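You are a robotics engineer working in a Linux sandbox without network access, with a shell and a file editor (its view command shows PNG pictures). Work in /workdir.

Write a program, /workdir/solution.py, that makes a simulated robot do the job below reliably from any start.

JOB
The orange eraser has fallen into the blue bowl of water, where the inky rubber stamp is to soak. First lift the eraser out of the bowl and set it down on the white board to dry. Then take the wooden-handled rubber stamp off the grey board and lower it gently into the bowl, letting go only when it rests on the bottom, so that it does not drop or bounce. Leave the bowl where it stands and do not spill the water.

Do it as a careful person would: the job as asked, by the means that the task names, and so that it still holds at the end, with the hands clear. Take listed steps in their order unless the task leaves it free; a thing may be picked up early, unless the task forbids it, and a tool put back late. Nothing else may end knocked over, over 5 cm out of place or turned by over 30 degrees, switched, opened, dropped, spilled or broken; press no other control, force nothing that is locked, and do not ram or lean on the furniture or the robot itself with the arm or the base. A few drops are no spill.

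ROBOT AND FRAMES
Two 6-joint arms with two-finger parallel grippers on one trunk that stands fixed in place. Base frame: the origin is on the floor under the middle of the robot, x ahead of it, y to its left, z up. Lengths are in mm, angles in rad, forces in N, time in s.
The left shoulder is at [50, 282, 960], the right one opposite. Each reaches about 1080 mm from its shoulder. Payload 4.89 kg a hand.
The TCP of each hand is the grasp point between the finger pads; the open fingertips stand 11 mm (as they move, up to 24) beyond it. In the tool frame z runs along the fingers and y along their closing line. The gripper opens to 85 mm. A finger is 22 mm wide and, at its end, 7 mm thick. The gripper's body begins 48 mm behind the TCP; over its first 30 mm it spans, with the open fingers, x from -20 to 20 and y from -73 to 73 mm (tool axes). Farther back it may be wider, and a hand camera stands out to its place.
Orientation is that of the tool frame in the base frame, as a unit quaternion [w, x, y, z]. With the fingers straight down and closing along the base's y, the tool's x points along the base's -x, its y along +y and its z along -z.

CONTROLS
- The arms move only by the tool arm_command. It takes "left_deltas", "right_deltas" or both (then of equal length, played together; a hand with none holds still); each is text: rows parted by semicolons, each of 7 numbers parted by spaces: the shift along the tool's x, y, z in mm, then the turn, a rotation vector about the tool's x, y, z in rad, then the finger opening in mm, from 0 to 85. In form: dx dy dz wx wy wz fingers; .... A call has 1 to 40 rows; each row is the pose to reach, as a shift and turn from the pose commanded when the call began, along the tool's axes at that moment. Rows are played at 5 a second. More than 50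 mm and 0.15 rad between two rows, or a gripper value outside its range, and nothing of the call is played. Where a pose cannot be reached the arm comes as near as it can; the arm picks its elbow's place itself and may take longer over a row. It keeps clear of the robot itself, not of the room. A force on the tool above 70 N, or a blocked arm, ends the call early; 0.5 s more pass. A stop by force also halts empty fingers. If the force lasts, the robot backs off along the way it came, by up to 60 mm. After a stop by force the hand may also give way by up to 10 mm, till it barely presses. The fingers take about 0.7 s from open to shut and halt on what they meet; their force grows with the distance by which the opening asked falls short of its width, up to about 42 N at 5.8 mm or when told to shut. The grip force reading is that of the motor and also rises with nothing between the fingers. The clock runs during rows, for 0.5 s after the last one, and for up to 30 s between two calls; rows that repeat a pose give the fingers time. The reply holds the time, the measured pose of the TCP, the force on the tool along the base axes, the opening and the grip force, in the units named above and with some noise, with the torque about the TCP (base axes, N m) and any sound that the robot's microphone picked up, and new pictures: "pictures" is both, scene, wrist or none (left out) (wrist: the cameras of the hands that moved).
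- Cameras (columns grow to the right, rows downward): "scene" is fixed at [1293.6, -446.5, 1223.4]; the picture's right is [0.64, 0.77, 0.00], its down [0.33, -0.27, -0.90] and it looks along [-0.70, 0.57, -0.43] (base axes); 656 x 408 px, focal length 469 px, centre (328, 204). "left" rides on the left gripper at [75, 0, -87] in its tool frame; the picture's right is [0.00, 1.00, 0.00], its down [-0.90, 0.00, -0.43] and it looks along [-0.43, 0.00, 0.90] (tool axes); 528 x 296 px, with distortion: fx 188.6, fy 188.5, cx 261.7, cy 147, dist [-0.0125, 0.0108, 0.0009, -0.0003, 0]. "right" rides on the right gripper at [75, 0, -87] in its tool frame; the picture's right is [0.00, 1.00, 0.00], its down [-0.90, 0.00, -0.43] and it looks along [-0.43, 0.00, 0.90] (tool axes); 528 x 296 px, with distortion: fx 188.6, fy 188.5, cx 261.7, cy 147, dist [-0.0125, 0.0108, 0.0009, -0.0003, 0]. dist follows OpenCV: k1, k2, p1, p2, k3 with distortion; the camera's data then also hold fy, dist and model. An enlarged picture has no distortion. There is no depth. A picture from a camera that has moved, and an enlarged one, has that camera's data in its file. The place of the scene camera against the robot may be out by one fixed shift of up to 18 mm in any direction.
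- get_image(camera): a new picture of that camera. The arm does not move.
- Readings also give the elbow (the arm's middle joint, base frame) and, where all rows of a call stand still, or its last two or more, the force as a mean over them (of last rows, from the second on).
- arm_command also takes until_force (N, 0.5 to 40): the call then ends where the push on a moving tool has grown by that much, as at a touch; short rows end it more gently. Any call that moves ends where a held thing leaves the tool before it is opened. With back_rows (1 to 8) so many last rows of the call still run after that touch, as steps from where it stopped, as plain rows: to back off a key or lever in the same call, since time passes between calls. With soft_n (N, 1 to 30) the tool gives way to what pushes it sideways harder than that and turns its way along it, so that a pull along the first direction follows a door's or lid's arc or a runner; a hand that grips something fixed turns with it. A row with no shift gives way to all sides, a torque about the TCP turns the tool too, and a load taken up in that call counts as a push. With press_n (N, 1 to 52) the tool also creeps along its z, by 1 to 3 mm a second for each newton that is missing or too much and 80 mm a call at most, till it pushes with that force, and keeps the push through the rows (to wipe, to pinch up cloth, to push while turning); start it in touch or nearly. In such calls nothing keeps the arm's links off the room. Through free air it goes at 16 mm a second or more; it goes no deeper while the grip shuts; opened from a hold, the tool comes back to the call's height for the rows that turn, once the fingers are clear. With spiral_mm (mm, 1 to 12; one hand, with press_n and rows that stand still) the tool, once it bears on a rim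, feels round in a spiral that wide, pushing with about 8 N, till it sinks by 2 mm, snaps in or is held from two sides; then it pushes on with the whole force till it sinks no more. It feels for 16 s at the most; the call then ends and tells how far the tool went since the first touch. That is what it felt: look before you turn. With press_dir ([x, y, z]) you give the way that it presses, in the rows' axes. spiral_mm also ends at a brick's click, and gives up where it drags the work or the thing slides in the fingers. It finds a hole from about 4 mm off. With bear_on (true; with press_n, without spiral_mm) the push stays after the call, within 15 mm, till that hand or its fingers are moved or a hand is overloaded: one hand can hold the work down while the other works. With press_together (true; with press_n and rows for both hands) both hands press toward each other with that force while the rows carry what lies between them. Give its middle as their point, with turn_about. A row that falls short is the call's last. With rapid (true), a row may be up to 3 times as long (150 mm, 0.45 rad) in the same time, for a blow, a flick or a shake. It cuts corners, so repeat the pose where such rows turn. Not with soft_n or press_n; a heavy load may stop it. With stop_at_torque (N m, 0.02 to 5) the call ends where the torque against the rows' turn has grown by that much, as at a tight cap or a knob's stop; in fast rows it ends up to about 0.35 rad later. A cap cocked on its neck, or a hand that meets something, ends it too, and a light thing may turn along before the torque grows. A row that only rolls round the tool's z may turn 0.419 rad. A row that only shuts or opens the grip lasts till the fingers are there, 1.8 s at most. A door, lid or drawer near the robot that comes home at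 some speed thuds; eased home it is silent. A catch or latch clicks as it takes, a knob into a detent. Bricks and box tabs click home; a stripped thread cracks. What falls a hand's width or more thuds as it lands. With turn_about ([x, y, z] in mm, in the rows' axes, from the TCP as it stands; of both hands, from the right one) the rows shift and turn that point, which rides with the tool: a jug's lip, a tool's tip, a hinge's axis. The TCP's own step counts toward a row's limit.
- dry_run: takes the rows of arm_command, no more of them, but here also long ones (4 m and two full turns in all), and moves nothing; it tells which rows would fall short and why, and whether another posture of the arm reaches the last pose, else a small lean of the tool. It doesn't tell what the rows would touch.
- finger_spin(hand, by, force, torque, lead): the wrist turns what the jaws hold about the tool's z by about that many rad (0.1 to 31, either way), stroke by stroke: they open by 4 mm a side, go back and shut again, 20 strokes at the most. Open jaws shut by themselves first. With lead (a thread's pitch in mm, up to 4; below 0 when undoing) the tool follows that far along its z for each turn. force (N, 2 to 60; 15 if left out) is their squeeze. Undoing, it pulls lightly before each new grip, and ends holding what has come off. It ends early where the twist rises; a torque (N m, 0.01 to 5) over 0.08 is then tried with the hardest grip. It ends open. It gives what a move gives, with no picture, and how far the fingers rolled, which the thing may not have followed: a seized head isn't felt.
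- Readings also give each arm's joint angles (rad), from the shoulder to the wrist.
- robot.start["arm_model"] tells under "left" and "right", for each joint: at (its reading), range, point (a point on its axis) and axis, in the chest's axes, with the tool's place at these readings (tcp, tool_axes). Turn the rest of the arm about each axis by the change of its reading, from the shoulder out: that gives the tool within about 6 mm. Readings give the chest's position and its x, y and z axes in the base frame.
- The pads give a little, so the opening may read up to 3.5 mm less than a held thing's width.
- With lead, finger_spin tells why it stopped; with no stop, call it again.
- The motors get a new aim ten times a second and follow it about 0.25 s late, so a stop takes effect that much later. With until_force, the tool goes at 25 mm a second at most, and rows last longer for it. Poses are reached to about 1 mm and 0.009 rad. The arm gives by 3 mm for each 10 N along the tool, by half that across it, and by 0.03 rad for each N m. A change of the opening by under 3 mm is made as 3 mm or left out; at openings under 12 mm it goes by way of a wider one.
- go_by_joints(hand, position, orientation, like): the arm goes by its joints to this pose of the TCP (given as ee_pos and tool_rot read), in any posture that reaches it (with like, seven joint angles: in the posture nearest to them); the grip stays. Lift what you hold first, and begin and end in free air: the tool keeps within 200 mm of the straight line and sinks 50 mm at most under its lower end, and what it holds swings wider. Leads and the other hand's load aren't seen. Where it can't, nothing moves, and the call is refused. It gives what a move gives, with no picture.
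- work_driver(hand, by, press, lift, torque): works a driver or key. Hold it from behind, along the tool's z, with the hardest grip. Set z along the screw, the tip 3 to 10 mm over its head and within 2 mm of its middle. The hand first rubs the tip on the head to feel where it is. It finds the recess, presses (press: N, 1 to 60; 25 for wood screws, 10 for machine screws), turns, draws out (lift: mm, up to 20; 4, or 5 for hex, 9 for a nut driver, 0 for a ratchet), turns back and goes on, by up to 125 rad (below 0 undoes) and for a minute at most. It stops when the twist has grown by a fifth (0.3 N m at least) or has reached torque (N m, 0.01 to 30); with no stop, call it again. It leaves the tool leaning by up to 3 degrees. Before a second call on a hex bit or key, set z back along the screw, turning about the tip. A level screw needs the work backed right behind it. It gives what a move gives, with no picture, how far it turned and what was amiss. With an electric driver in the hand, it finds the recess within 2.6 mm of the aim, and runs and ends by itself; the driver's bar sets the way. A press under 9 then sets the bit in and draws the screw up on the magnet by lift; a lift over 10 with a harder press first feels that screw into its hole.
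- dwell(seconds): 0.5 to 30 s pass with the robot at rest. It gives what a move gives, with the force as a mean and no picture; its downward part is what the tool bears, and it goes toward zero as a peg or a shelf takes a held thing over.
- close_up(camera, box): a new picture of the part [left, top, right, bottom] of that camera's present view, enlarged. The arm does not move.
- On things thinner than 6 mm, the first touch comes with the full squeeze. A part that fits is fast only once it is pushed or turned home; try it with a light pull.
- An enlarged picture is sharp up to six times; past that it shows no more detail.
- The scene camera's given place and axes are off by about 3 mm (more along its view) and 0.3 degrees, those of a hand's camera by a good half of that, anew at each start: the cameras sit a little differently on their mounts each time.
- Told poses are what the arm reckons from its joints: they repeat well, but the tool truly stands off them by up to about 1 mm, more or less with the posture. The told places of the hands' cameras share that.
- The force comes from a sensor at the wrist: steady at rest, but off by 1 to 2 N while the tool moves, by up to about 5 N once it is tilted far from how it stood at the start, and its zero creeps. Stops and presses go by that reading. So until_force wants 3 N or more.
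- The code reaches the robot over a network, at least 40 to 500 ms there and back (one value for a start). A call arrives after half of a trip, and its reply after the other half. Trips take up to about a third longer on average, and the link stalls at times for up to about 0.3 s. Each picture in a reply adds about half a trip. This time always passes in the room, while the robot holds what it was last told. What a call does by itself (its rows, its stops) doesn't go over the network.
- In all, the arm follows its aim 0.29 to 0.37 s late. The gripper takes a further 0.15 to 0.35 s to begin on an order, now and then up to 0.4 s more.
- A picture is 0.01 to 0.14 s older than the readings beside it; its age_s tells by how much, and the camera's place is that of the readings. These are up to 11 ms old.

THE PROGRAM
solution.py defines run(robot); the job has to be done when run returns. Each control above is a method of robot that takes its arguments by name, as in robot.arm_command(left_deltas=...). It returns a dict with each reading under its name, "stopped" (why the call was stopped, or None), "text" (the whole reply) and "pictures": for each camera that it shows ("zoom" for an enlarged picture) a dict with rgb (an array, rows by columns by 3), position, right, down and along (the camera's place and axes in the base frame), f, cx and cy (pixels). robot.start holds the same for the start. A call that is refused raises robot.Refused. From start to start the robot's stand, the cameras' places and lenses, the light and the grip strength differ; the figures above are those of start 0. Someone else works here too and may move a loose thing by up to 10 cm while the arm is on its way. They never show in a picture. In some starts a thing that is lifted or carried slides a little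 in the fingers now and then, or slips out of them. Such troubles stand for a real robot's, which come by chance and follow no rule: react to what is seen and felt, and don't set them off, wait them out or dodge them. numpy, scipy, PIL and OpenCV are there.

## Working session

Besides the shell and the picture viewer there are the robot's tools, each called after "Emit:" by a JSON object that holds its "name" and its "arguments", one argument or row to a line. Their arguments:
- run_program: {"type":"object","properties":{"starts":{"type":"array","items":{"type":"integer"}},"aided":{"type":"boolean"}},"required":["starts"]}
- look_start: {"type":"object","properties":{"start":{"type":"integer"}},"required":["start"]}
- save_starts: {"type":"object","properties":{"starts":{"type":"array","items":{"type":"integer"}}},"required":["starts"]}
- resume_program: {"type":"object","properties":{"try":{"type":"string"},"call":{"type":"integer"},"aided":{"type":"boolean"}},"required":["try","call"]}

Start 0 reads:
time: 0.0
left_ee_pos: [601.0, 244.2, 1084.4]
left_tool_rot: [0.0, 0.0, 1.0, 0.0]
left_contact_force: [0.0, 0.0, 0.0]
left_wrist_torque: [0.0, 0.0, 0.0]
left_grip_width: 85.1
left_gripper_force: 0.0
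left_joint angles: [0.075, 0.152, 0.0, 1.557, 1.709, 1.571, 0.077]
left_elbow: [124.0, 408.0, 1379.9]
right_ee_pos: [536.1, -162.5, 1097.6]
right_tool_rot: [0.001, 0.001, 1.0, 0.001]
right_contact_force: [0.0, 0.0, 0.0]
right_wrist_torque: [0.0, 0.0, 0.0]
right_grip_width: 85.1
right_gripper_force: 0.1
right_joint angles: [0.244, 0.082, 0.0, 1.602, 1.684, 1.569, 0.246]
right_elbow: [92.0, -405.2, 1383.9]
chest position: [0.1, -0.1, 959.8]
chest axes: [[1.0, -0.0002, 0.0], [0.0002, 1.0, 0.0], [0.0, 0.0, 1.0]]
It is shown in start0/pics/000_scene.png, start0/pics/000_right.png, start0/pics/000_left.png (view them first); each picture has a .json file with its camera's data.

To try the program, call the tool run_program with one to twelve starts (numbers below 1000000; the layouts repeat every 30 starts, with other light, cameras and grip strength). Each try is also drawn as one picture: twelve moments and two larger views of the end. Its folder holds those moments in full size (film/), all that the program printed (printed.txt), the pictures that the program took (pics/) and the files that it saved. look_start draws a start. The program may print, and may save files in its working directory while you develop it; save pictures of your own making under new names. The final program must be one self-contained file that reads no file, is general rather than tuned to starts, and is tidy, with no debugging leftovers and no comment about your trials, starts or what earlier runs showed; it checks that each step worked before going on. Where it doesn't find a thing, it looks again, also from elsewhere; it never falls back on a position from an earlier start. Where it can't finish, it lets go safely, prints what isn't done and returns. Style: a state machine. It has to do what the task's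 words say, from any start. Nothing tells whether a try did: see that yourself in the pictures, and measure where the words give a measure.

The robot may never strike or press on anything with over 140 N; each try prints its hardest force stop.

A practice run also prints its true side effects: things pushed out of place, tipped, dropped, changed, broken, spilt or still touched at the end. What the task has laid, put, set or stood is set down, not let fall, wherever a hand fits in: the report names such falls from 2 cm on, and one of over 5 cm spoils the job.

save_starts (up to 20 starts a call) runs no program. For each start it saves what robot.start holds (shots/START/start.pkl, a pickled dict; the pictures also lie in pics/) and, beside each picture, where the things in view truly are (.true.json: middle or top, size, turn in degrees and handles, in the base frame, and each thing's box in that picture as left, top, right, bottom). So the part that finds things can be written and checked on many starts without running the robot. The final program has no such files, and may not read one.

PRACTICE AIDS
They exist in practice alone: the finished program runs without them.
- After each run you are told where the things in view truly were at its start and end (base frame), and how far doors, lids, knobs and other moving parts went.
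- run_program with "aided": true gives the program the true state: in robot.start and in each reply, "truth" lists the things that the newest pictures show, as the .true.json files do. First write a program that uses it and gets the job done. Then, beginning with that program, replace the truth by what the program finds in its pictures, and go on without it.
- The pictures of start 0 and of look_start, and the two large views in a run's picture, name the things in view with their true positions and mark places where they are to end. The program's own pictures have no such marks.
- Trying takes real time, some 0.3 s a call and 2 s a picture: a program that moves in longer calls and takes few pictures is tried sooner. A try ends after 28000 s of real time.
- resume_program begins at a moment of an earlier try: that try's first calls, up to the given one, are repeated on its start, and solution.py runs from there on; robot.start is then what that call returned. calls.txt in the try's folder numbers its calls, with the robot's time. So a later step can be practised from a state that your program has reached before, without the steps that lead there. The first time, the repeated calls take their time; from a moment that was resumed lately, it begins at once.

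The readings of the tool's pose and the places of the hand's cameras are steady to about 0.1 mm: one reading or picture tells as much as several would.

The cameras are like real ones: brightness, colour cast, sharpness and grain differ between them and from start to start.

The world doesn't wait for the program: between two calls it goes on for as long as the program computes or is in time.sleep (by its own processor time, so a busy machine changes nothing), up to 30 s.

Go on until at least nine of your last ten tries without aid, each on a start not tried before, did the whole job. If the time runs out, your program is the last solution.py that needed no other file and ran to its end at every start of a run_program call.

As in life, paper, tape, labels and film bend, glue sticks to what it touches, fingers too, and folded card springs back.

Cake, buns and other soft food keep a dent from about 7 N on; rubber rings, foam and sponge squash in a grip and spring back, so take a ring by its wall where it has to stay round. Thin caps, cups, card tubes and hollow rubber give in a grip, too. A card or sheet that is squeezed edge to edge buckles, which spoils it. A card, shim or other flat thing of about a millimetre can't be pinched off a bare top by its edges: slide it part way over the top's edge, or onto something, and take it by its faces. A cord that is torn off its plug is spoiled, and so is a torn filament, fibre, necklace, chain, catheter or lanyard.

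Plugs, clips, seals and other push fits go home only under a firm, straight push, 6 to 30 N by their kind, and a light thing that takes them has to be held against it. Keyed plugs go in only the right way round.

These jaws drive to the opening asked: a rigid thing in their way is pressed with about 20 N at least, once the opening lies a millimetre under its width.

```bash
cd /workdir; ls -laR . | head -50; for f in start0/pics/*.json; do echo $f; cat $f; echo; done; nproc; python3 -c "import cv2, scipy, numpy; print(cv2.__version__, scipy.__version__, numpy.__version__)"
```

```text
.:
total 16
drwxr-xr-x  4 agent agent 4096 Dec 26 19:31 .
drwxr-xr-x 22 root  root  4096 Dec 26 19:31 ..
drwxr-xr-x  2 agent agent 4096 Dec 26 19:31 pics
drwxr-xr-x  3 agent agent 4096 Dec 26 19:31 start0

./pics:
total 8
drwxr-xr-x 2 agent agent 4096 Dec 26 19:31 .
drwxr-xr-x 4 agent agent 4096 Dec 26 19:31 ..

./start0:
total 12
drwxr-xr-x 3 agent agent 4096 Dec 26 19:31 .
drwxr-xr-x 4 agent agent 4096 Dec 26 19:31 ..
drwxr-xr-x 2 agent agent 4096 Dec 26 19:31 pics

./start0/pics:
total 856
drwxr-xr-x 2 agent agent   4096 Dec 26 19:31 .
drwxr-xr-x 3 agent agent   4096 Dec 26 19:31 ..
-rw-r--r-- 1 agent agent    272 Jan  1  1970 000_left.json
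-rw-r--r-- 1 agent agent 221214 Jan  1  1970 000_left.png
-rw-r--r-- 1 agent agent    271 Jan  1  1970 000_right.json
-rw-r--r-- 1 agent agent 200867 Jan  1  1970 000_right.png
-rw-r--r-- 1 agent agent    197 Jan  1  1970 000_scene.json
-rw-r--r-- 1 agent agent 422564 Jan  1  1970 000_scene.png
start0/pics/000_left.json
{"position": [526.0, 244.9, 1171.2], "right": [0.0003, 1.0, -0.0003], "down": [0.9024, -0.0001, 0.431], "along": [0.431, -0.0004, -0.9024], "f": 188.6, "cx": 261.7, "cy": 147.0, "fy": 188.5, "dist": [-0.0125, 0.0108, 0.0009, -0.0003, 0], "model": "radial", "age_s": 0.027}
start0/pics/000_right.json
{"position": [461.3, -161.5, 1184.1], "right": [0.0015, 1.0, 0.0014], "down": [0.902, -0.0019, 0.4317], "along": [0.4317, 0.0005, -0.902], "f": 188.6, "cx": 261.7, "cy": 147.0, "fy": 188.5, "dist": [-0.0125, 0.0108, 0.0009, -0.0003, 0], "model": "radial", "age_s": 0.045}
start0/pics/000_scene.json
{"position": [1293.6, -446.5, 1223.4], "right": [0.6354, 0.7722, 0.0], "down": [0.3296, -0.2712, -0.9043], "along": [-0.6983, 0.5746, -0.4268], "f": 468.7, "cx": 328.0, "cy": 204.0, "age_s": 0.025}
2
4.12.0 1.16.1 2.3.5
```

View /workdir/start0/pics/000_scene.png

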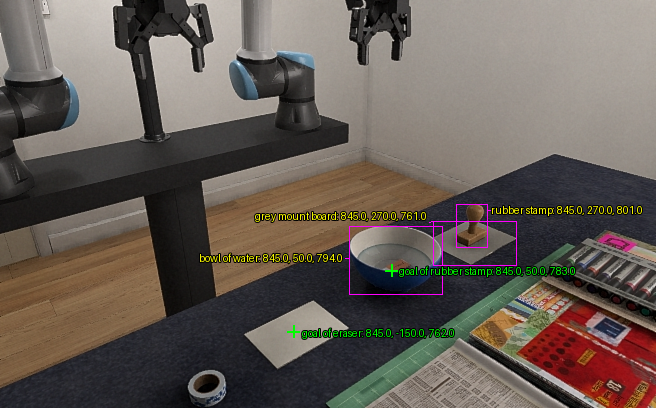

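View /workdir/start0/pics/000_right.png

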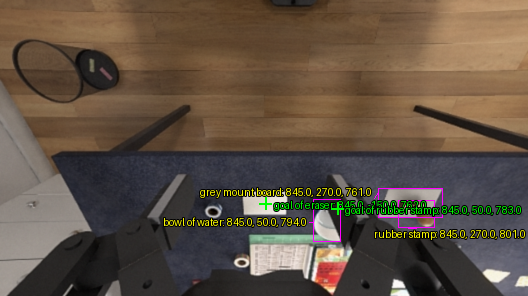

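View /workdir/start0/pics/000_left.png

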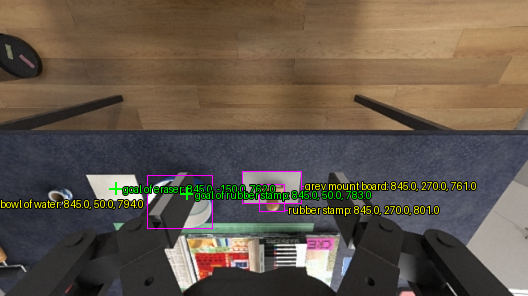

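Emit:
{"name": "save_starts", "arguments": {
  "starts": [0,1,2,3,4,5,6,7,8,9,10,11,12,13,14,15,16,17,18,19]
}}

```text
shots/0: start.pkl, pics/000_scene.true.json, pics/000_right.true.json, pics/000_left.true.json
shots/1: start.pkl, pics/000_scene.true.json, pics/000_right.true.json, pics/000_left.true.json
shots/2: start.pkl, pics/000_scene.true.json, pics/000_right.true.json, pics/000_left.true.json
shots/3: start.pkl, pics/000_scene.true.json, pics/000_right.true.json, pics/000_left.true.json
shots/4: start.pkl, pics/000_scene.true.json, pics/000_right.true.json, pics/000_left.true.json
shots/5: start.pkl, pics/000_scene.true.json, pics/000_right.true.json, pics/000_left.true.json
shots/6: start.pkl, pics/000_scene.true.json, pics/000_right.true.json, pics/000_left.true.json
shots/7: start.pkl, pics/000_scene.true.json, pics/000_right.true.json, pics/000_left.true.json
shots/8: start.pkl, pics/000_scene.true.json, pics/000_right.true.json, pics/000_left.true.json
shots/9: start.pkl, pics/000_scene.true.json, pics/000_right.true.json, pics/000_left.true.json
shots/10: start.pkl, pics/000_scene.true.json, pics/000_right.true.json, pics/000_left.true.json
shots/11: start.pkl, pics/000_scene.true.json, pics/000_right.true.json, pics/000_left.true.json
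shots/12: start.pkl, pics/000_scene.true.json, pics/000_right.true.json, pics/000_left.true.json
shots/13: start.pkl, pics/000_scene.true.json, pics/000_right.true.json, pics/000_left.true.json
shots/14: start.pkl, pics/000_scene.true.json, pics/000_right.true.json, pics/000_left.true.json
shots/15: start.pkl, pics/000_scene.true.json, pics/000_right.true.json, pics/000_left.true.json
shots/16: start.pkl, pics/000_scene.true.json, pics/000_right.true.json, pics/000_left.true.json
shots/17: start.pkl, pics/000_scene.true.json, pics/000_right.true.json, pics/000_left.true.json
shots/18: start.pkl, pics/000_scene.true.json, pics/000_right.true.json, pics/000_left.true.json
shots/19: start.pkl, pics/000_scene.true.json, pics/000_right.true.json, pics/000_left.true.json
```

```bash
cd /workdir; ls shots/0 shots/0/pics; cat shots/0/pics/*.true.json; python3 -c "
import pickle
d=pickle.load(open('shots/0/start.pkl','rb'))
for k,v in d.items():
    if k=='pictures':
        for c,p in v.items(): print(c,{a:(b.shape if hasattr(b,'shape') else b) for a,b in p.items()})
    else: print(k,repr(v))
"
```

```text
shots/0:
pics
start.pkl

shots/0/pics:
000_left.json
000_left.png
000_left.true.json
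000_right.json
000_right.png
000_right.true.json
000_scene.json
000_scene.png
000_scene.true.json
{"time_s": 0.0, "things": [{"name": "white mount board", "top": [845.0, -150.0, 762.0], "size": [125.0, 85.0], "yaw": -90.0}, {"name": "rubber stamp", "centre": [845.0, 270.0, 801.0], "size": [62.0, 32.0, 78.0], "yaw": -90.0, "tilt": 0, "foot_top_z": [762.0, 840.0], "handles": [[845.0, 270.0, 823.0]], "box": [259, 184, 284, 211]}, {"name": "bowl of water", "centre": [845.0, 50.0, 794.0], "size": [150.0, 148.0, 68.0], "yaw": -90.0, "tilt": 0, "foot_top_z": [760.0, 828.0], "box": [147, 175, 212, 228]}, {"name": "grey mount board", "centre": [845.0, 270.0, 761.0], "size": [150.0, 105.0, 2.0], "yaw": -90.0, "tilt": 0, "foot_top_z": [760.0, 762.0], "box": [242, 171, 301, 203]}]}{"time_s": 0.0, "things": [{"name": "white mount board", "top": [845.0, -150.0, 762.0], "size": [125.0, 85.0], "yaw": -90.0}, {"name": "rubber stamp", "centre": [845.0, 270.0, 801.0], "size": [62.0, 32.0, 78.0], "yaw": -90.0, "tilt": 0, "foot_top_z": [762.0, 840.0], "handles": [[845.0, 270.0, 823.0]], "box": [398, 200, 434, 227]}, {"name": "bowl of water", "centre": [845.0, 50.0, 794.0], "size": [150.0, 148.0, 68.0], "yaw": -90.0, "tilt": 0, "foot_top_z": [760.0, 828.0], "box": [313, 199, 340, 241]}, {"name": "grey mount board", "centre": [845.0, 270.0, 761.0], "size": [150.0, 105.0, 2.0], "yaw": -90.0, "tilt": 0, "foot_top_z": [760.0, 762.0], "box": [378, 188, 442, 217]}]}{"time_s": 0.0, "things": [{"name": "white mount board", "top": [845.0, -150.0, 762.0], "size": [125.0, 85.0], "yaw": -90.0}, {"name": "rubber stamp", "centre": [845.0, 270.0, 801.0], "size": [62.0, 32.0, 78.0], "yaw": -90.0, "tilt": 0, "foot_top_z": [762.0, 840.0], "handles": [[845.0, 270.0, 823.0]], "box": [456, 204, 487, 247]}, {"name":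 "bowl of water", "centre": [845.0, 50.0, 794.0], "size": [150.0, 148.0, 68.0], "yaw": -90.0, "tilt": 0, "foot_top_z": [760.0, 828.0], "box": [349, 226, 442, 294]}, {"name": "grey mount board", "centre": [845.0, 270.0, 761.0], "size": [150.0, 105.0, 2.0], "yaw": -90.0, "tilt": 0, "foot_top_z": [760.0, 762.0], "box": [433, 221, 516, 265]}]}stopped None
text 'time: 0.0\nleft_ee_pos: [601.0, 244.2, 1084.4]\nleft_tool_rot: [0.0, 0.0, 1.0, 0.0]\nleft_contact_force: [0.0, 0.0, 0.0]\nleft_wrist_torque: [0.0, 0.0, 0.0]\nleft_grip_width: 85.1\nleft_gripper_force: 0.0\nleft_joint angles: [0.075, 0.152, 0.0, 1.557, 1.709, 1.571, 0.077]\nleft_elbow: [124.0, 408.0, 1379.9]\nright_ee_pos: [536.1, -162.5, 1097.6]\nright_tool_rot: [0.001, 0.001, 1.0, 0.001]\nright_contact_force: [0.0, 0.0, 0.0]\nright_wrist_torque: [0.0, 0.0, 0.0]\nright_grip_width: 85.1\nright_gripper_force: 0.1\nright_joint angles: [0.244, 0.082, 0.0, 1.602, 1.684, 1.569, 0.246]\nright_elbow: [92.0, -405.2, 1383.9]\nchest position: [0.1, -0.1, 959.8]\nchest axes: [[1.0, -0.0002, 0.0], [0.0002, 1.0, 0.0], [0.0, 0.0, 1.0]]'
time 0.0
left_ee_pos [601.0, 244.2, 1084.4]
left_tool_rot [0.0, 0.0, 1.0, 0.0]
left_contact_force [0.0, 0.0, 0.0]
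left_wrist_torque [0.0, 0.0, 0.0]
left_grip_width 85.1
left_gripper_force 0.0
left_joint angles [0.075, 0.152, 0.0, 1.557, 1.709, 1.571, 0.077]
left_elbow [124.0, 408.0, 1379.9]
right_ee_pos [536.1, -162.5, 1097.6]
right_tool_rot [0.001, 0.001, 1.0, 0.001]
right_contact_force [0.0, 0.0, 0.0]
right_wrist_torque [0.0, 0.0, 0.0]
right_grip_width 85.1
right_gripper_force 0.1
right_joint angles [0.244, 0.082, 0.0, 1.602, 1.684, 1.569, 0.246]
right_elbow [92.0, -405.2, 1383.9]
chest position [0.1, -0.1, 959.8]
chest axes [[1.0, -0.0002, 0.0], [0.0002, 1.0, 0.0], [0.0, 0.0, 1.0]]
scene {'position': (3,), 'right': (3,), 'down': (3,), 'along': (3,), 'f': 468.7, 'cx': 328.0, 'cy': 204.0, 'age_s': 0.025, 'rgb': (408, 656, 3)}
right {'position': (3,), 'right': (3,), 'down': (3,), 'along': (3,), 'f': 188.6, 'cx': 261.7, 'cy': 147.0, 'fy': 188.5, 'dist': (5,), 'model': 'radial', 'age_s': 0.045, 'rgb': (296, 528, 3)}
left {'position': (3,), 'right': (3,), 'down': (3,), 'along': (3,), 'f': 188.6, 'cx': 261.7, 'cy': 147.0, 'fy': 188.5, 'dist': (5,), 'model': 'radial', 'age_s': 0.027, 'rgb': (296, 528, 3)}
arm_model {'left': {'at': [0.07575, 0.15202, 0.0, 1.55631, 1.7085, 1.57045, 0.0761], 'range': [[-2.96706, 2.96706], [-1.65806, 1.95477], [0.0, 0.0], [0.03491, 2.86234], [-1.15192, 4.76475], [-2.96706, 2.96706], [-3.05433, 3.05433]], 'point': [[60.0, 420.0, 0.0], [49.6, 282.4, 0.0], [49.6, 282.4, 0.0], [123.6, 408.1, 420.1], [510.8, 378.7, 366.4], [501.2, 252.1, 366.4], [600.9, 244.5, 266.4]], 'axis': [[0.0, 0.0, -1.0], [0.0757, 0.9971, 0.0], [0.0, 0.0, 0.0], [0.0757, 0.9971, 0.0], [-0.0757, -0.9971, 0.0], [0.9971, -0.0757, 0.0003], [-0.0002, 0.0003, 1.0]], 'slides': [False, False, False, False, False, False, False], 'tcp': [601.0, 244.5, 124.3], 'tool_axes': [[-1.0, -0.0003, -0.0002], [-0.0003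, 1.0, -0.0003], [0.0002, -0.0003, -1.0]]}, 'right': {'at': [0.24522, 0.08186, 0.0, 1.60186, 1.68512, 1.56957, 0.24609], 'range': [[-2.96706, 2.96706], [-1.65806, 1.95477], [0.0, 0.0], [0.03491, 2.86234], [-1.15192, 4.76475], [-2.96706, 2.96706], [-3.05433, 3.05433]], 'point': [[60.0, -420.0, 0.0], [26.5, -286.1, 0.0], [26.5, -286.1, 0.0], [92.0, -404.8, 423.6], [469.9, -310.2, 379.4], [439.1, -187.0, 379.4], [536.2, -162.6, 279.6]], 'axis': [[0.0, 0.0, 1.0], [-0.2427, 0.9701, 0.0], [0.0, 0.0, 0.0], [-0.2427, 0.9701, 0.0], [0.2427, -0.9701, 0.0], [-0.9701, -0.2427, -0.0014], [0.0011, 0.0015, -1.0]], 'slides': [False, False, False, False, False, False, False], 'tcp': [536.3, -162.4, 137.5], 'tool_axes': [[-1.0, 0.001, -0.0011], [0.001, 1.0, 0.0015], [0.0011, 0.0015, -1.0]]}}
```

```bash
cd /workdir; cat > show.py <<'E'
import pickle, json, sys, numpy as np, cv2
from PIL import Image
for s in range(20):
    d=pickle.load(open(f'shots/{s}/start.pkl','rb'))
    th={}
    for c in ['scene','left','right']:
        for t in json.load(open(f'shots/{s}/pics/000_{c}.true.json'))['things']:
            th[t['name']]=t
    p=d['pictures']
    print(s,'L',d['left_ee_pos'],'R',d['right_ee_pos'],'cam',p['scene']['position'],p['scene']['f'],p['scene']['rgb'].shape,p['left']['f'],p['left']['rgb'].shape, d['chest position'])
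    for n,t in th.items():
        print('    ',n,t.get('centre',t.get('top')),t['size'],t['yaw'],t.get('foot_top_z'),t.get('handles'))
for k in range(4):
    ims=[]
    for s in range(k*6,min(20,k*6+6)):
        d=pickle.load(open(f'shots/{s}/start.pkl','rb'))
        im=cv2.resize(d['pictures']['scene']['rgb'],(656,408)); cv2.putText(im,str(s),(10,30),0,1,(255,255,0),2); ims.append(im)
    while len(ims)<6: ims.append(ims[0]*0)
    Image.fromarray(np.vstack([np.hstack(ims[i:i+2]) for i in (0,2,4)])).save(f'/tmp/sc{k}.png')
E
python3 show.py
```

```text
0 L [601.0, 244.2, 1084.4] R [536.1, -162.5, 1097.6] cam [1293.6 -446.5 1223.4] 468.7 (408, 656, 3) 188.6 (296, 528, 3) [0.1, -0.1, 959.8]
     white mount board [845.0, -150.0, 762.0] [125.0, 85.0] -90.0 None None
     rubber stamp [845.0, 270.0, 801.0] [62.0, 32.0, 78.0] -90.0 [762.0, 840.0] [[845.0, 270.0, 823.0]]
     bowl of water [845.0, 50.0, 794.0] [150.0, 148.0, 68.0] -90.0 [760.0, 828.0] None
     grey mount board [845.0, 270.0, 761.0] [150.0, 105.0, 2.0] -90.0 [760.0, 762.0] None
1 L [536.8, 161.5, 1110.3] R [513.9, -223.2, 1077.4] cam [ 796.4 -219.7 1724. ] 424.9 (408, 656, 3) 188.6 (296, 528, 3) [-0.0, -0.1, 960.0]
     white mount board [795.0, -250.0, 761.0] [125.0, 85.0, 2.0] -90.0 [760.0, 762.0] None
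     rubber stamp [795.0, 170.0, 801.0] [62.0, 32.0, 78.0] -90.0 [762.0, 840.0] [[795.0, 170.0, 823.0]]
     bowl of water [795.0, -50.0, 794.0] [150.0, 148.0, 68.0] -90.0 [760.0, 828.0] None
     grey mount board [795.0, 170.0, 761.0] [150.0, 105.0, 2.0] -90.0 [760.0, 762.0] None
2 L [521.5, 204.4, 1077.6] R [554.9, -221.0, 1099.2] cam [1467.6  183.3 1272.6] 560.5 (408, 656, 3) 188.6 (296, 528, 3) [-0.1, 0.0, 960.1]
     white mount board [895.0, -200.0, 762.0] [125.0, 85.0] -90.0 None None
     rubber stamp [895.0, 220.0, 801.0] [62.0, 32.0, 78.0] -90.0 [762.0, 840.0] [[895.0, 220.0, 823.0]]
     bowl of water [895.0, 0.0, 794.0] [150.0, 148.0, 68.0] -90.0 [760.0, 828.0] None
3 L [514.7, 222.8, 1126.2] R [515.1, -220.2, 1109.6] cam [1436.2  147.2 1271.8] 560.5 (408, 656, 3) 188.6 (296, 528, 3) [-0.1, -0.2, 960.0]
     white mount board [845.0, -200.0, 762.0] [125.0, 85.0] -90.0 None None
     rubber stamp [845.0, 220.0, 801.0] [62.0, 32.0, 78.0] -90.0 [762.0, 840.0] [[845.0, 220.0, 823.0]]
     bowl of water [845.0, 0.0, 794.0] [150.0, 148.0, 68.0] -90.0 [760.0, 828.0] None
4 L [584.3, 223.1, 1070.8] R [579.2, -289.9, 1058.5] cam [ 824.4  -69.8 1749.6] 560.5 (408, 656, 3) 188.6 (296, 528, 3) [0.1, 0.0, 960.1]
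     white mount board [845.0, -250.0, 761.0] [125.0, 85.0, 2.0] -90.0 [760.0, 762.0] None
     rubber stamp [845.0, 170.0, 801.0] [62.0, 32.0, 78.0] -90.0 [762.0, 840.0] [[845.0, 170.0, 823.0]]
     bowl of water [845.0, -50.0, 794.0] [150.0, 148.0, 68.0] -90.0 [760.0, 828.0] None
     grey mount board [845.0, 170.0, 761.0] [150.0, 105.0, 2.0] -90.0 [760.0, 762.0] None
     blue paper tape [865.0, -400.0, 767.0] [44.0, 44.0, 15.0] -90.0 [760.0, 775.0] None
5 L [574.7, 335.4, 1111.6] R [554.9, -251.8, 1097.3] cam [ 951.3 -141.5 1713. ] 402.6 (408, 656, 3) 188.6 (296, 528, 3) [0.1, 0.1, 960.0]
     white mount board [845.0, -150.0, 762.0] [125.0, 85.0] -90.0 None None
     rubber stamp [845.0, 270.0, 801.0] [62.0, 32.0, 78.0] -90.0 [762.0, 840.0] [[845.0, 270.0, 823.0]]
     bowl of water [845.0, 50.0, 794.0] [150.0, 148.0, 68.0] -90.0 [760.0, 828.0] None
     grey mount board [845.0, 270.0, 761.0] [150.0, 105.0, 2.0] -90.0 [760.0, 762.0] None
6 L [523.0, 202.3, 1113.3] R [557.1, -239.8, 1113.6] cam [ 789.1  -28.8 1740.8] 560.5 (408, 656, 3) 188.6 (296, 528, 3) [-0.0, -0.1, 960.0]
     white mount board [795.0, -250.0, 761.0] [125.0, 85.0, 2.0] -90.0 [760.0, 762.0] None
     rubber stamp [795.0, 170.0, 801.0] [62.0, 32.0, 78.0] -90.0 [762.0, 840.0] [[795.0, 170.0, 823.0]]
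     bowl of water [795.0, -50.0, 794.0] [150.0, 148.0, 68.0] -90.0 [760.0, 828.0] None
     grey mount board [795.0, 170.0, 761.0] [150.0, 105.0, 2.0] -90.0 [760.0, 762.0] None
7 L [605.2, 258.7, 1108.9] R [555.5, -246.5, 1076.0] cam [ 670.5  129.5 1747.9] 488.6 (408, 656, 3) 188.6 (296, 528, 3) [-0.0, -0.3, 960.0]
     white mount board [895.0, -200.0, 762.0] [125.0, 85.0] -90.0 None None
     rubber stamp [895.0, 220.0, 801.0] [62.0, 32.0, 78.0] -90.0 [762.0, 840.0] [[895.0, 220.0, 823.0]]
     bowl of water [895.0, 0.0, 794.0] [150.0, 148.0, 68.0] -90.0 [760.0, 828.0] None
8 L [505.6, 241.9, 1128.5] R [533.1, -172.5, 1121.4] cam [ 750.7   52.2 1758.3] 545.5 (408, 656, 3) 188.6 (296, 528, 3) [0.0, 0.1, 959.9]
     white mount board [845.0, -200.0, 762.0] [125.0, 85.0] -90.0 None None
     rubber stamp [845.0, 220.0, 801.0] [62.0, 32.0, 78.0] -90.0 [762.0, 840.0] [[845.0, 220.0, 823.0]]
     bowl of water [845.0, 0.0, 794.0] [150.0, 148.0, 68.0] -90.0 [760.0, 828.0] None
9 L [534.2, 171.6, 1095.2] R [641.1, -301.8, 1047.2] cam [ 740.1   55.1 1747. ] 445.0 (408, 656, 3) 188.6 (296, 528, 3) [0.0, 0.0, 960.0]
     white mount board [845.0, -250.0, 761.0] [125.0, 85.0, 2.0] -90.0 [760.0, 762.0] None
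     rubber stamp [845.0, 170.0, 801.0] [62.0, 32.0, 78.0] -90.0 [762.0, 840.0] [[845.0, 170.0, 823.0]]
     bowl of water [845.0, -50.0, 794.0] [150.0, 148.0, 68.0] -90.0 [760.0, 828.0] None
     blue paper tape [865.0, -400.0, 767.0] [44.0, 44.0, 15.0] -90.0 [760.0, 775.0] None
10 L [520.0, 211.1, 1126.1] R [538.8, -154.2, 1124.8] cam [1327.3  488.3 1223.4] 560.5 (408, 656, 3) 188.6 (296, 528, 3) [0.2, 0.1, 960.0]
     white mount board [845.0, -150.0, 762.0] [125.0, 85.0] -90.0 None None
     rubber stamp [845.0, 270.0, 801.0] [62.0, 32.0, 78.0] -90.0 [762.0, 840.0] [[845.0, 270.0, 823.0]]
     bowl of water [845.0, 50.0, 794.0] [150.0, 148.0, 68.0] -90.0 [760.0, 828.0] None
11 L [592.9, 184.9, 1050.5] R [578.3, -245.8, 1077.5] cam [ 991.8   53.5 1680.3] 560.5 (408, 656, 3) 188.6 (296, 528, 3) [-0.0, 0.1, 960.2]
     white mount board [795.0, -250.0, 761.0] [125.0, 85.0, 2.0] -90.0 [760.0, 762.0] None
     rubber stamp [795.0, 170.0, 801.0] [62.0, 32.0, 78.0] -90.0 [762.0, 840.0] [[795.0, 170.0, 823.0]]
     bowl of water [795.0, -50.0, 794.0] [150.0, 148.0, 68.0] -90.0 [760.0, 828.0] None
     grey mount board [795.0, 170.0, 761.0] [150.0, 105.0, 2.0] -90.0 [760.0, 762.0] None
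     blue paper tape [815.0, -400.0, 767.0] [44.0, 44.0, 15.0] -90.0 [760.0, 775.0] None
12 L [515.2, 220.6, 1073.6] R [615.2, -289.3, 1106.2] cam [1082.4 -685.4 1249.9] 450.3 (408, 656, 3) 188.6 (296, 528, 3) [0.0, -0.0, 960.0]
     white mount board [895.0, -200.0, 762.0] [125.0, 85.0] -90.0 None None
     rubber stamp [895.0, 220.0, 801.0] [62.0, 32.0, 78.0] -90.0 [762.0, 840.0] [[895.0, 220.0, 823.0]]
     bowl of water [895.0, 0.0, 794.0] [150.0, 148.0, 68.0] -90.0 [760.0, 828.0] None
13 L [656.9, 272.2, 1042.2] R [632.9, -338.2, 1137.8] cam [1328.5 -517.3 1258.2] 511.5 (408, 656, 3) 188.6 (296, 528, 3) [-0.0, 0.0, 960.1]
     white mount board [845.0, -200.0, 762.0] [125.0, 85.0] -90.0 None None
     rubber stamp [845.0, 220.0, 801.0] [62.0, 32.0, 78.0] -90.0 [762.0, 840.0] [[845.0, 220.0, 823.0]]
     bowl of water [845.0, 0.0, 794.0] [150.0, 148.0, 68.0] -90.0 [760.0, 828.0] None
     grey mount board [845.0, 220.0, 761.0] [150.0, 105.0, 2.0] -90.0 [760.0, 762.0] None
     blue paper tape [865.0, -350.0, 767.0] [44.0, 44.0, 15.0] -90.0 [760.0, 775.0] None
     green marker [1025.0, 260.0, 789.0] [15.0, 15.0, 129.0] -179.0 [779.0, 799.0] None
14 L [516.9, 216.3, 1139.7] R [610.8, -254.2, 1118.7] cam [1443.6  161.  1251.4] 560.5 (408, 656, 3) 188.6 (296, 528, 3) [-0.2, 0.2, 960.1]
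     white mount board [845.0, -250.0, 761.0] [125.0, 85.0, 2.0] -90.0 [760.0, 762.0] None
     rubber stamp [845.0, 170.0, 801.0] [62.0, 32.0, 78.0] -90.0 [762.0, 840.0] [[845.0, 170.0, 823.0]]
     bowl of water [845.0, -50.0, 794.0] [150.0, 148.0, 68.0] -90.0 [760.0, 828.0] None
15 L [527.5, 320.4, 1137.3] R [570.6, -183.3, 1051.5] cam [ 870.9   55.2 1754. ] 542.7 (408, 656, 3) 188.6 (296, 528, 3) [-0.0, 0.0, 960.0]
     white mount board [845.0, -150.0, 761.0] [125.0, 85.0, 2.0] -90.0 [760.0, 762.0] None
     rubber stamp [845.0, 270.0, 801.0] [62.0, 32.0, 78.0] -90.0 [762.0, 840.0] [[845.0, 270.0, 823.0]]
     bowl of water [845.0, 50.0, 794.0] [150.0, 148.0, 68.0] -90.0 [760.0, 828.0] None
     blue paper tape [865.0, -300.0, 767.0] [44.0, 44.0, 15.0] -90.0 [760.0, 775.0] None
16 L [588.2, 232.4, 1102.6] R [518.0, -305.1, 1140.4] cam [ 740.9  -88.4 1756.3] 560.5 (408, 656, 3) 188.6 (296, 528, 3) [-0.1, -0.1, 960.0]
     white mount board [795.0, -250.0, 762.0] [125.0, 85.0] -90.0 None None
     rubber stamp [795.0, 170.0, 801.0] [62.0, 32.0, 78.0] -90.0 [762.0, 840.0] [[795.0, 170.0, 823.0]]
     bowl of water [795.0, -50.0, 794.0] [150.0, 148.0, 68.0] -90.0 [760.0, 828.0] None
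     grey mount board [795.0, 170.0, 761.0] [150.0, 105.0, 2.0] -90.0 [760.0, 762.0] None
17 L [527.2, 192.9, 1146.0] R [640.8, -230.9, 1056.0] cam [ 890.6  -14.  1755.8] 467.3 (408, 656, 3) 188.6 (296, 528, 3) [-0.1, -0.0, 959.8]
     white mount board [895.0, -200.0, 761.0] [125.0, 85.0, 2.0] -90.0 [760.0, 762.0] None
     rubber stamp [895.0, 220.0, 801.0] [62.0, 32.0, 78.0] -90.0 [762.0, 840.0] [[895.0, 220.0, 823.0]]
     bowl of water [895.0, 0.0, 794.0] [150.0, 148.0, 68.0] -90.0 [760.0, 828.0] None
     blue paper tape [915.0, -350.0, 767.0] [44.0, 44.0, 15.0] -90.0 [760.0, 775.0] None
18 L [605.4, 275.4, 1075.6] R [561.2, -290.7, 1143.3] cam [ 947.1 -250.3 1709.1] 442.3 (408, 656, 3) 188.6 (296, 528, 3) [0.1, 0.0, 960.0]
     white mount board [845.0, -200.0, 762.0] [125.0, 85.0] -90.0 None None
     rubber stamp [845.0, 220.0, 801.0] [62.0, 32.0, 78.0] -90.0 [762.0, 840.0] [[845.0, 220.0, 823.0]]
     bowl of water [845.0, 0.0, 794.0] [150.0, 148.0, 68.0] -90.0 [760.0, 828.0] None
     grey mount board [845.0, 220.0, 761.0] [150.0, 105.0, 2.0] -90.0 [760.0, 762.0] None
19 L [671.5, 236.2, 1041.8] R [523.7, -200.0, 1109.1] cam [1418.8  251.6 1251.8] 560.5 (408, 656, 3) 188.6 (296, 528, 3) [-0.2, 0.0, 959.9]
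     white mount board [845.0, -250.0, 762.0] [125.0, 85.0] -90.0 None None
     rubber stamp [845.0, 170.0, 801.0] [62.0, 32.0, 78.0] -90.0 [762.0, 840.0] [[845.0, 170.0, 823.0]]
     bowl of water [845.0, -50.0, 794.0] [150.0, 148.0, 68.0] -90.0 [760.0, 828.0] None
     grey mount board [845.0, 170.0, 761.0] [150.0, 105.0, 2.0] -90.0 [760.0, 762.0] None
     green marker [1025.0, 210.0, 789.0] [15.0, 15.0, 129.0] -179.0 [779.0, 799.0] None
     cap of the green marker [1026.0, 159.0, 790.0] [16.0, 16.0, 42.0] -179.0 [779.0, 800.0] None
     blue marker [1043.0, 211.0, 790.0] [15.0, 15.0, 129.0] 0.0 [778.0, 801.0] None
```

View /tmp/sc0.png

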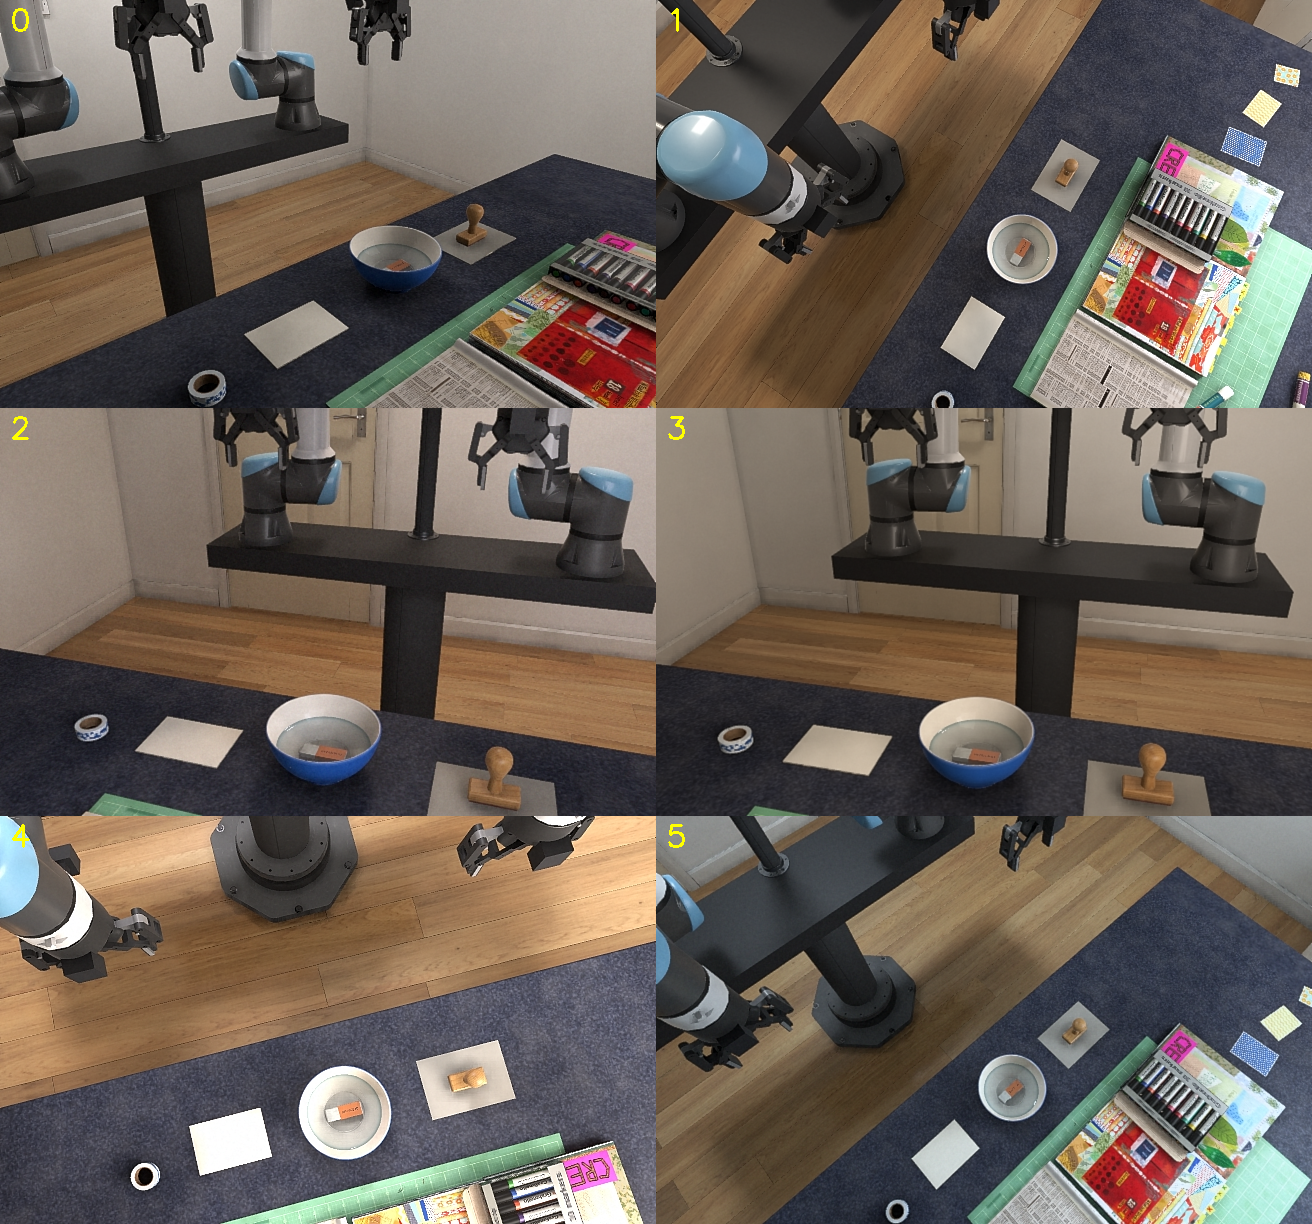

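View /tmp/sc1.png

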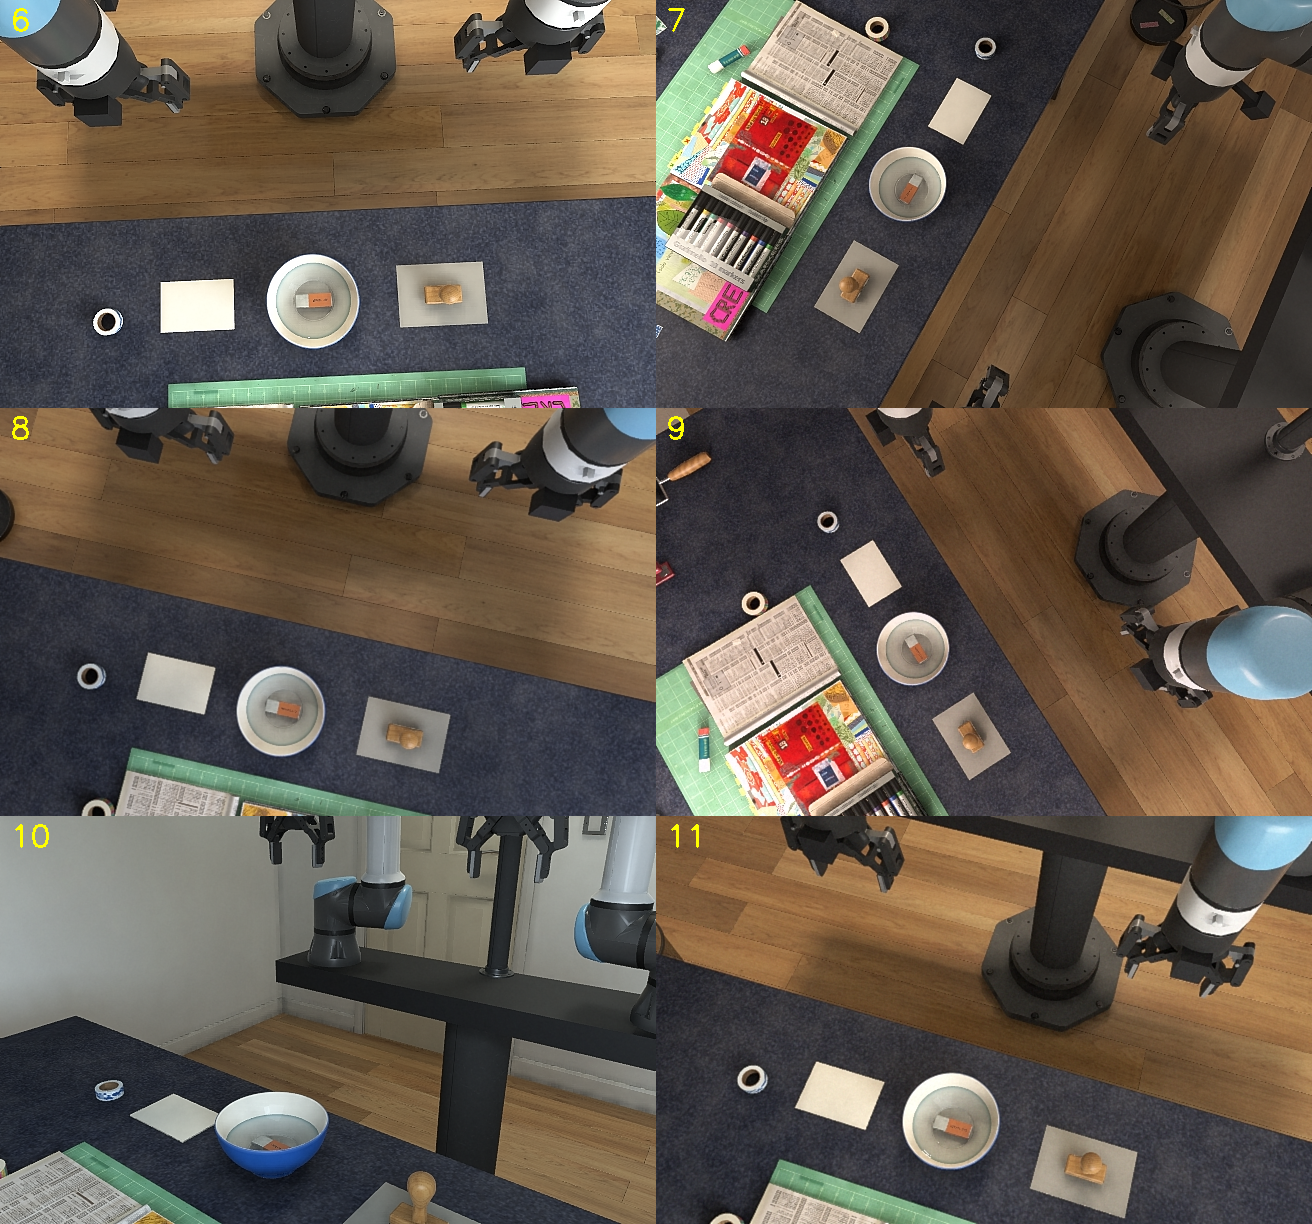

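View /tmp/sc2.png

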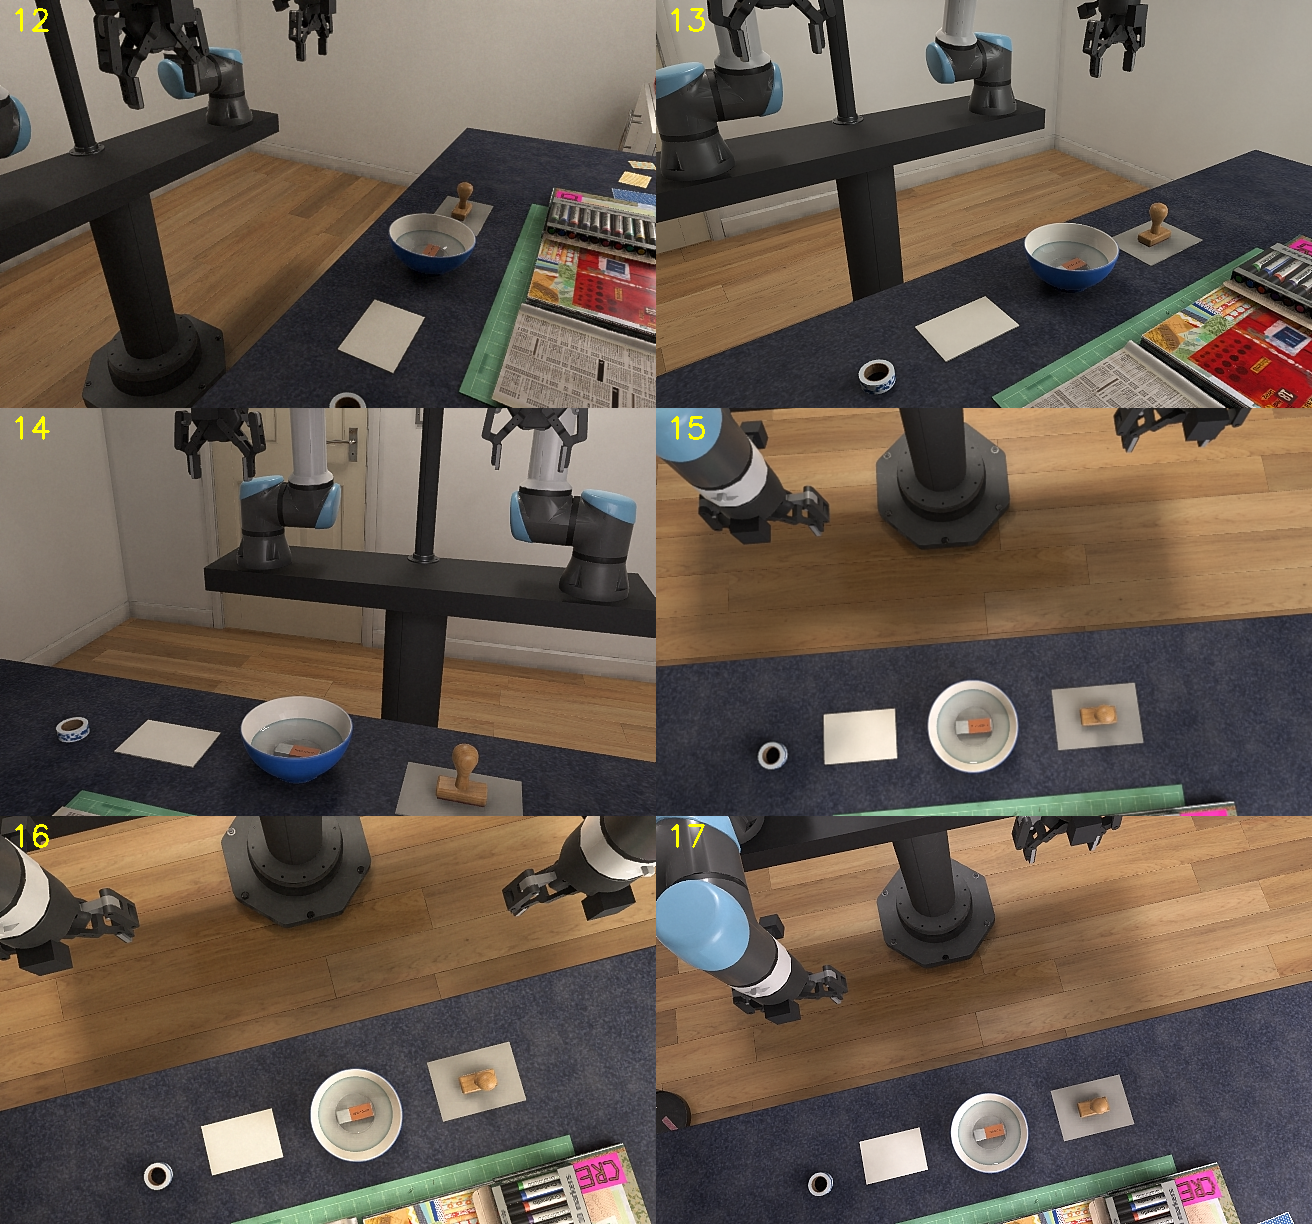

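```bash
cd /workdir; cat > solution.py <<'E'
import numpy as np, pickle
from scipy.spatial.transform import Rotation as Rot

def rotq(q): return Rot.from_quat([q[1],q[2],q[3],q[0]]).as_matrix()
DOWN=np.diag([-1.,1,-1])
def ori(yaw,lean=(0,0)):
    return Rot.from_rotvec([lean[1],-lean[0],0]).as_matrix()@Rot.from_rotvec([0,0,yaw]).as_matrix()@DOWN
class A:
    def __init__(s,robot): s.robot=robot; s.r=robot.start; s.g={'left':85,'right':85}
    def pose(s,h): return np.array(s.r[h+'_ee_pos']),rotq(s.r[h+'_tool_rot'])
    def move(s,h,p,R=None,g=None,step=35,**kw):
        p0,R0=s.pose(h)
        R=R0 if R is None else R
        if g is not None: s.g[h]=g
        d=R0.T@(np.array(p,float)-p0); w=Rot.from_matrix(R0.T@R).as_rotvec()
        n=int(max(1,np.ceil(np.linalg.norm(d)/step),np.ceil(np.linalg.norm(w)/0.12)))
        rows=[np.r_[d*k/n,w*k/n,s.g[h]] for k in range(1,n+1)]
        s.r=s.robot.arm_command(**{h+'_deltas':';'.join(' '.join('%.4f'%v for v in r) for r in rows)},**kw)
        print(h,np.round(p,1),'->',s.r[h+'_ee_pos'],s.r[h+'_contact_force'],s.r[h+'_grip_width'],s.r['stopped'],s.r['time'])
        return s.r
def run(robot):
    a=A(robot)
    T={t['name']:t for t in robot.start['truth']}
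    b=np.array(T['bowl of water']['centre']); st=np.array(T['rubber stamp']['centre'])
    print([m for m in dir(robot) if not m.startswith('_')])
    r=a.move('right',[740,-150,1050],ori(0),pictures='wrist'); print(r['text']); print(r['truth'])
    r=a.move('left',[740,200,1050],ori(0),pictures='wrist')
    r=robot.close_up(camera='left',box=[132,74,396,222]); print(r.keys(), {k:(v.shape if k=='rgb' else v) for k,v in r['pictures']['zoom'].items()}); print(r['text'])
    print(robot.dry_run(right_deltas='-300 100 200 0 0 0 85'))
    r=a.move('left',[st[0]-40,st[1]+20,930],ori(0),pictures='wrist')
    r=robot.close_up(camera='left',box=[176,70,336,230])
    r=a.move('left',[st[0]-120,st[1],850],ori(0,(0.7,0)),pictures='wrist')
    r=robot.close_up(camera='left',box=[176,20,336,180])
    r=a.move('left',[700,300,1050],ori(0))
    r=a.move('right',[b[0]-20,b[1],930],ori(0),pictures='wrist'); print(r['truth'])
    r=robot.close_up(camera='right',box=[176,50,336,210])
    r=a.move('right',[b[0],b[1],880],ori(np.pi/2),g=50,pictures='both'); print(r['truth'])
    r=robot.close_up(camera='right',box=[176,50,336,210])
    r=robot.close_up(camera='scene',box=[330,140,490,300])
    r=robot.close_up(camera='scene',box=[440,190,510,260])
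    r=a.move('right',[b[0],b[1],950],ori(np.pi/2),g=50)
E
```

```text
(no output)
```

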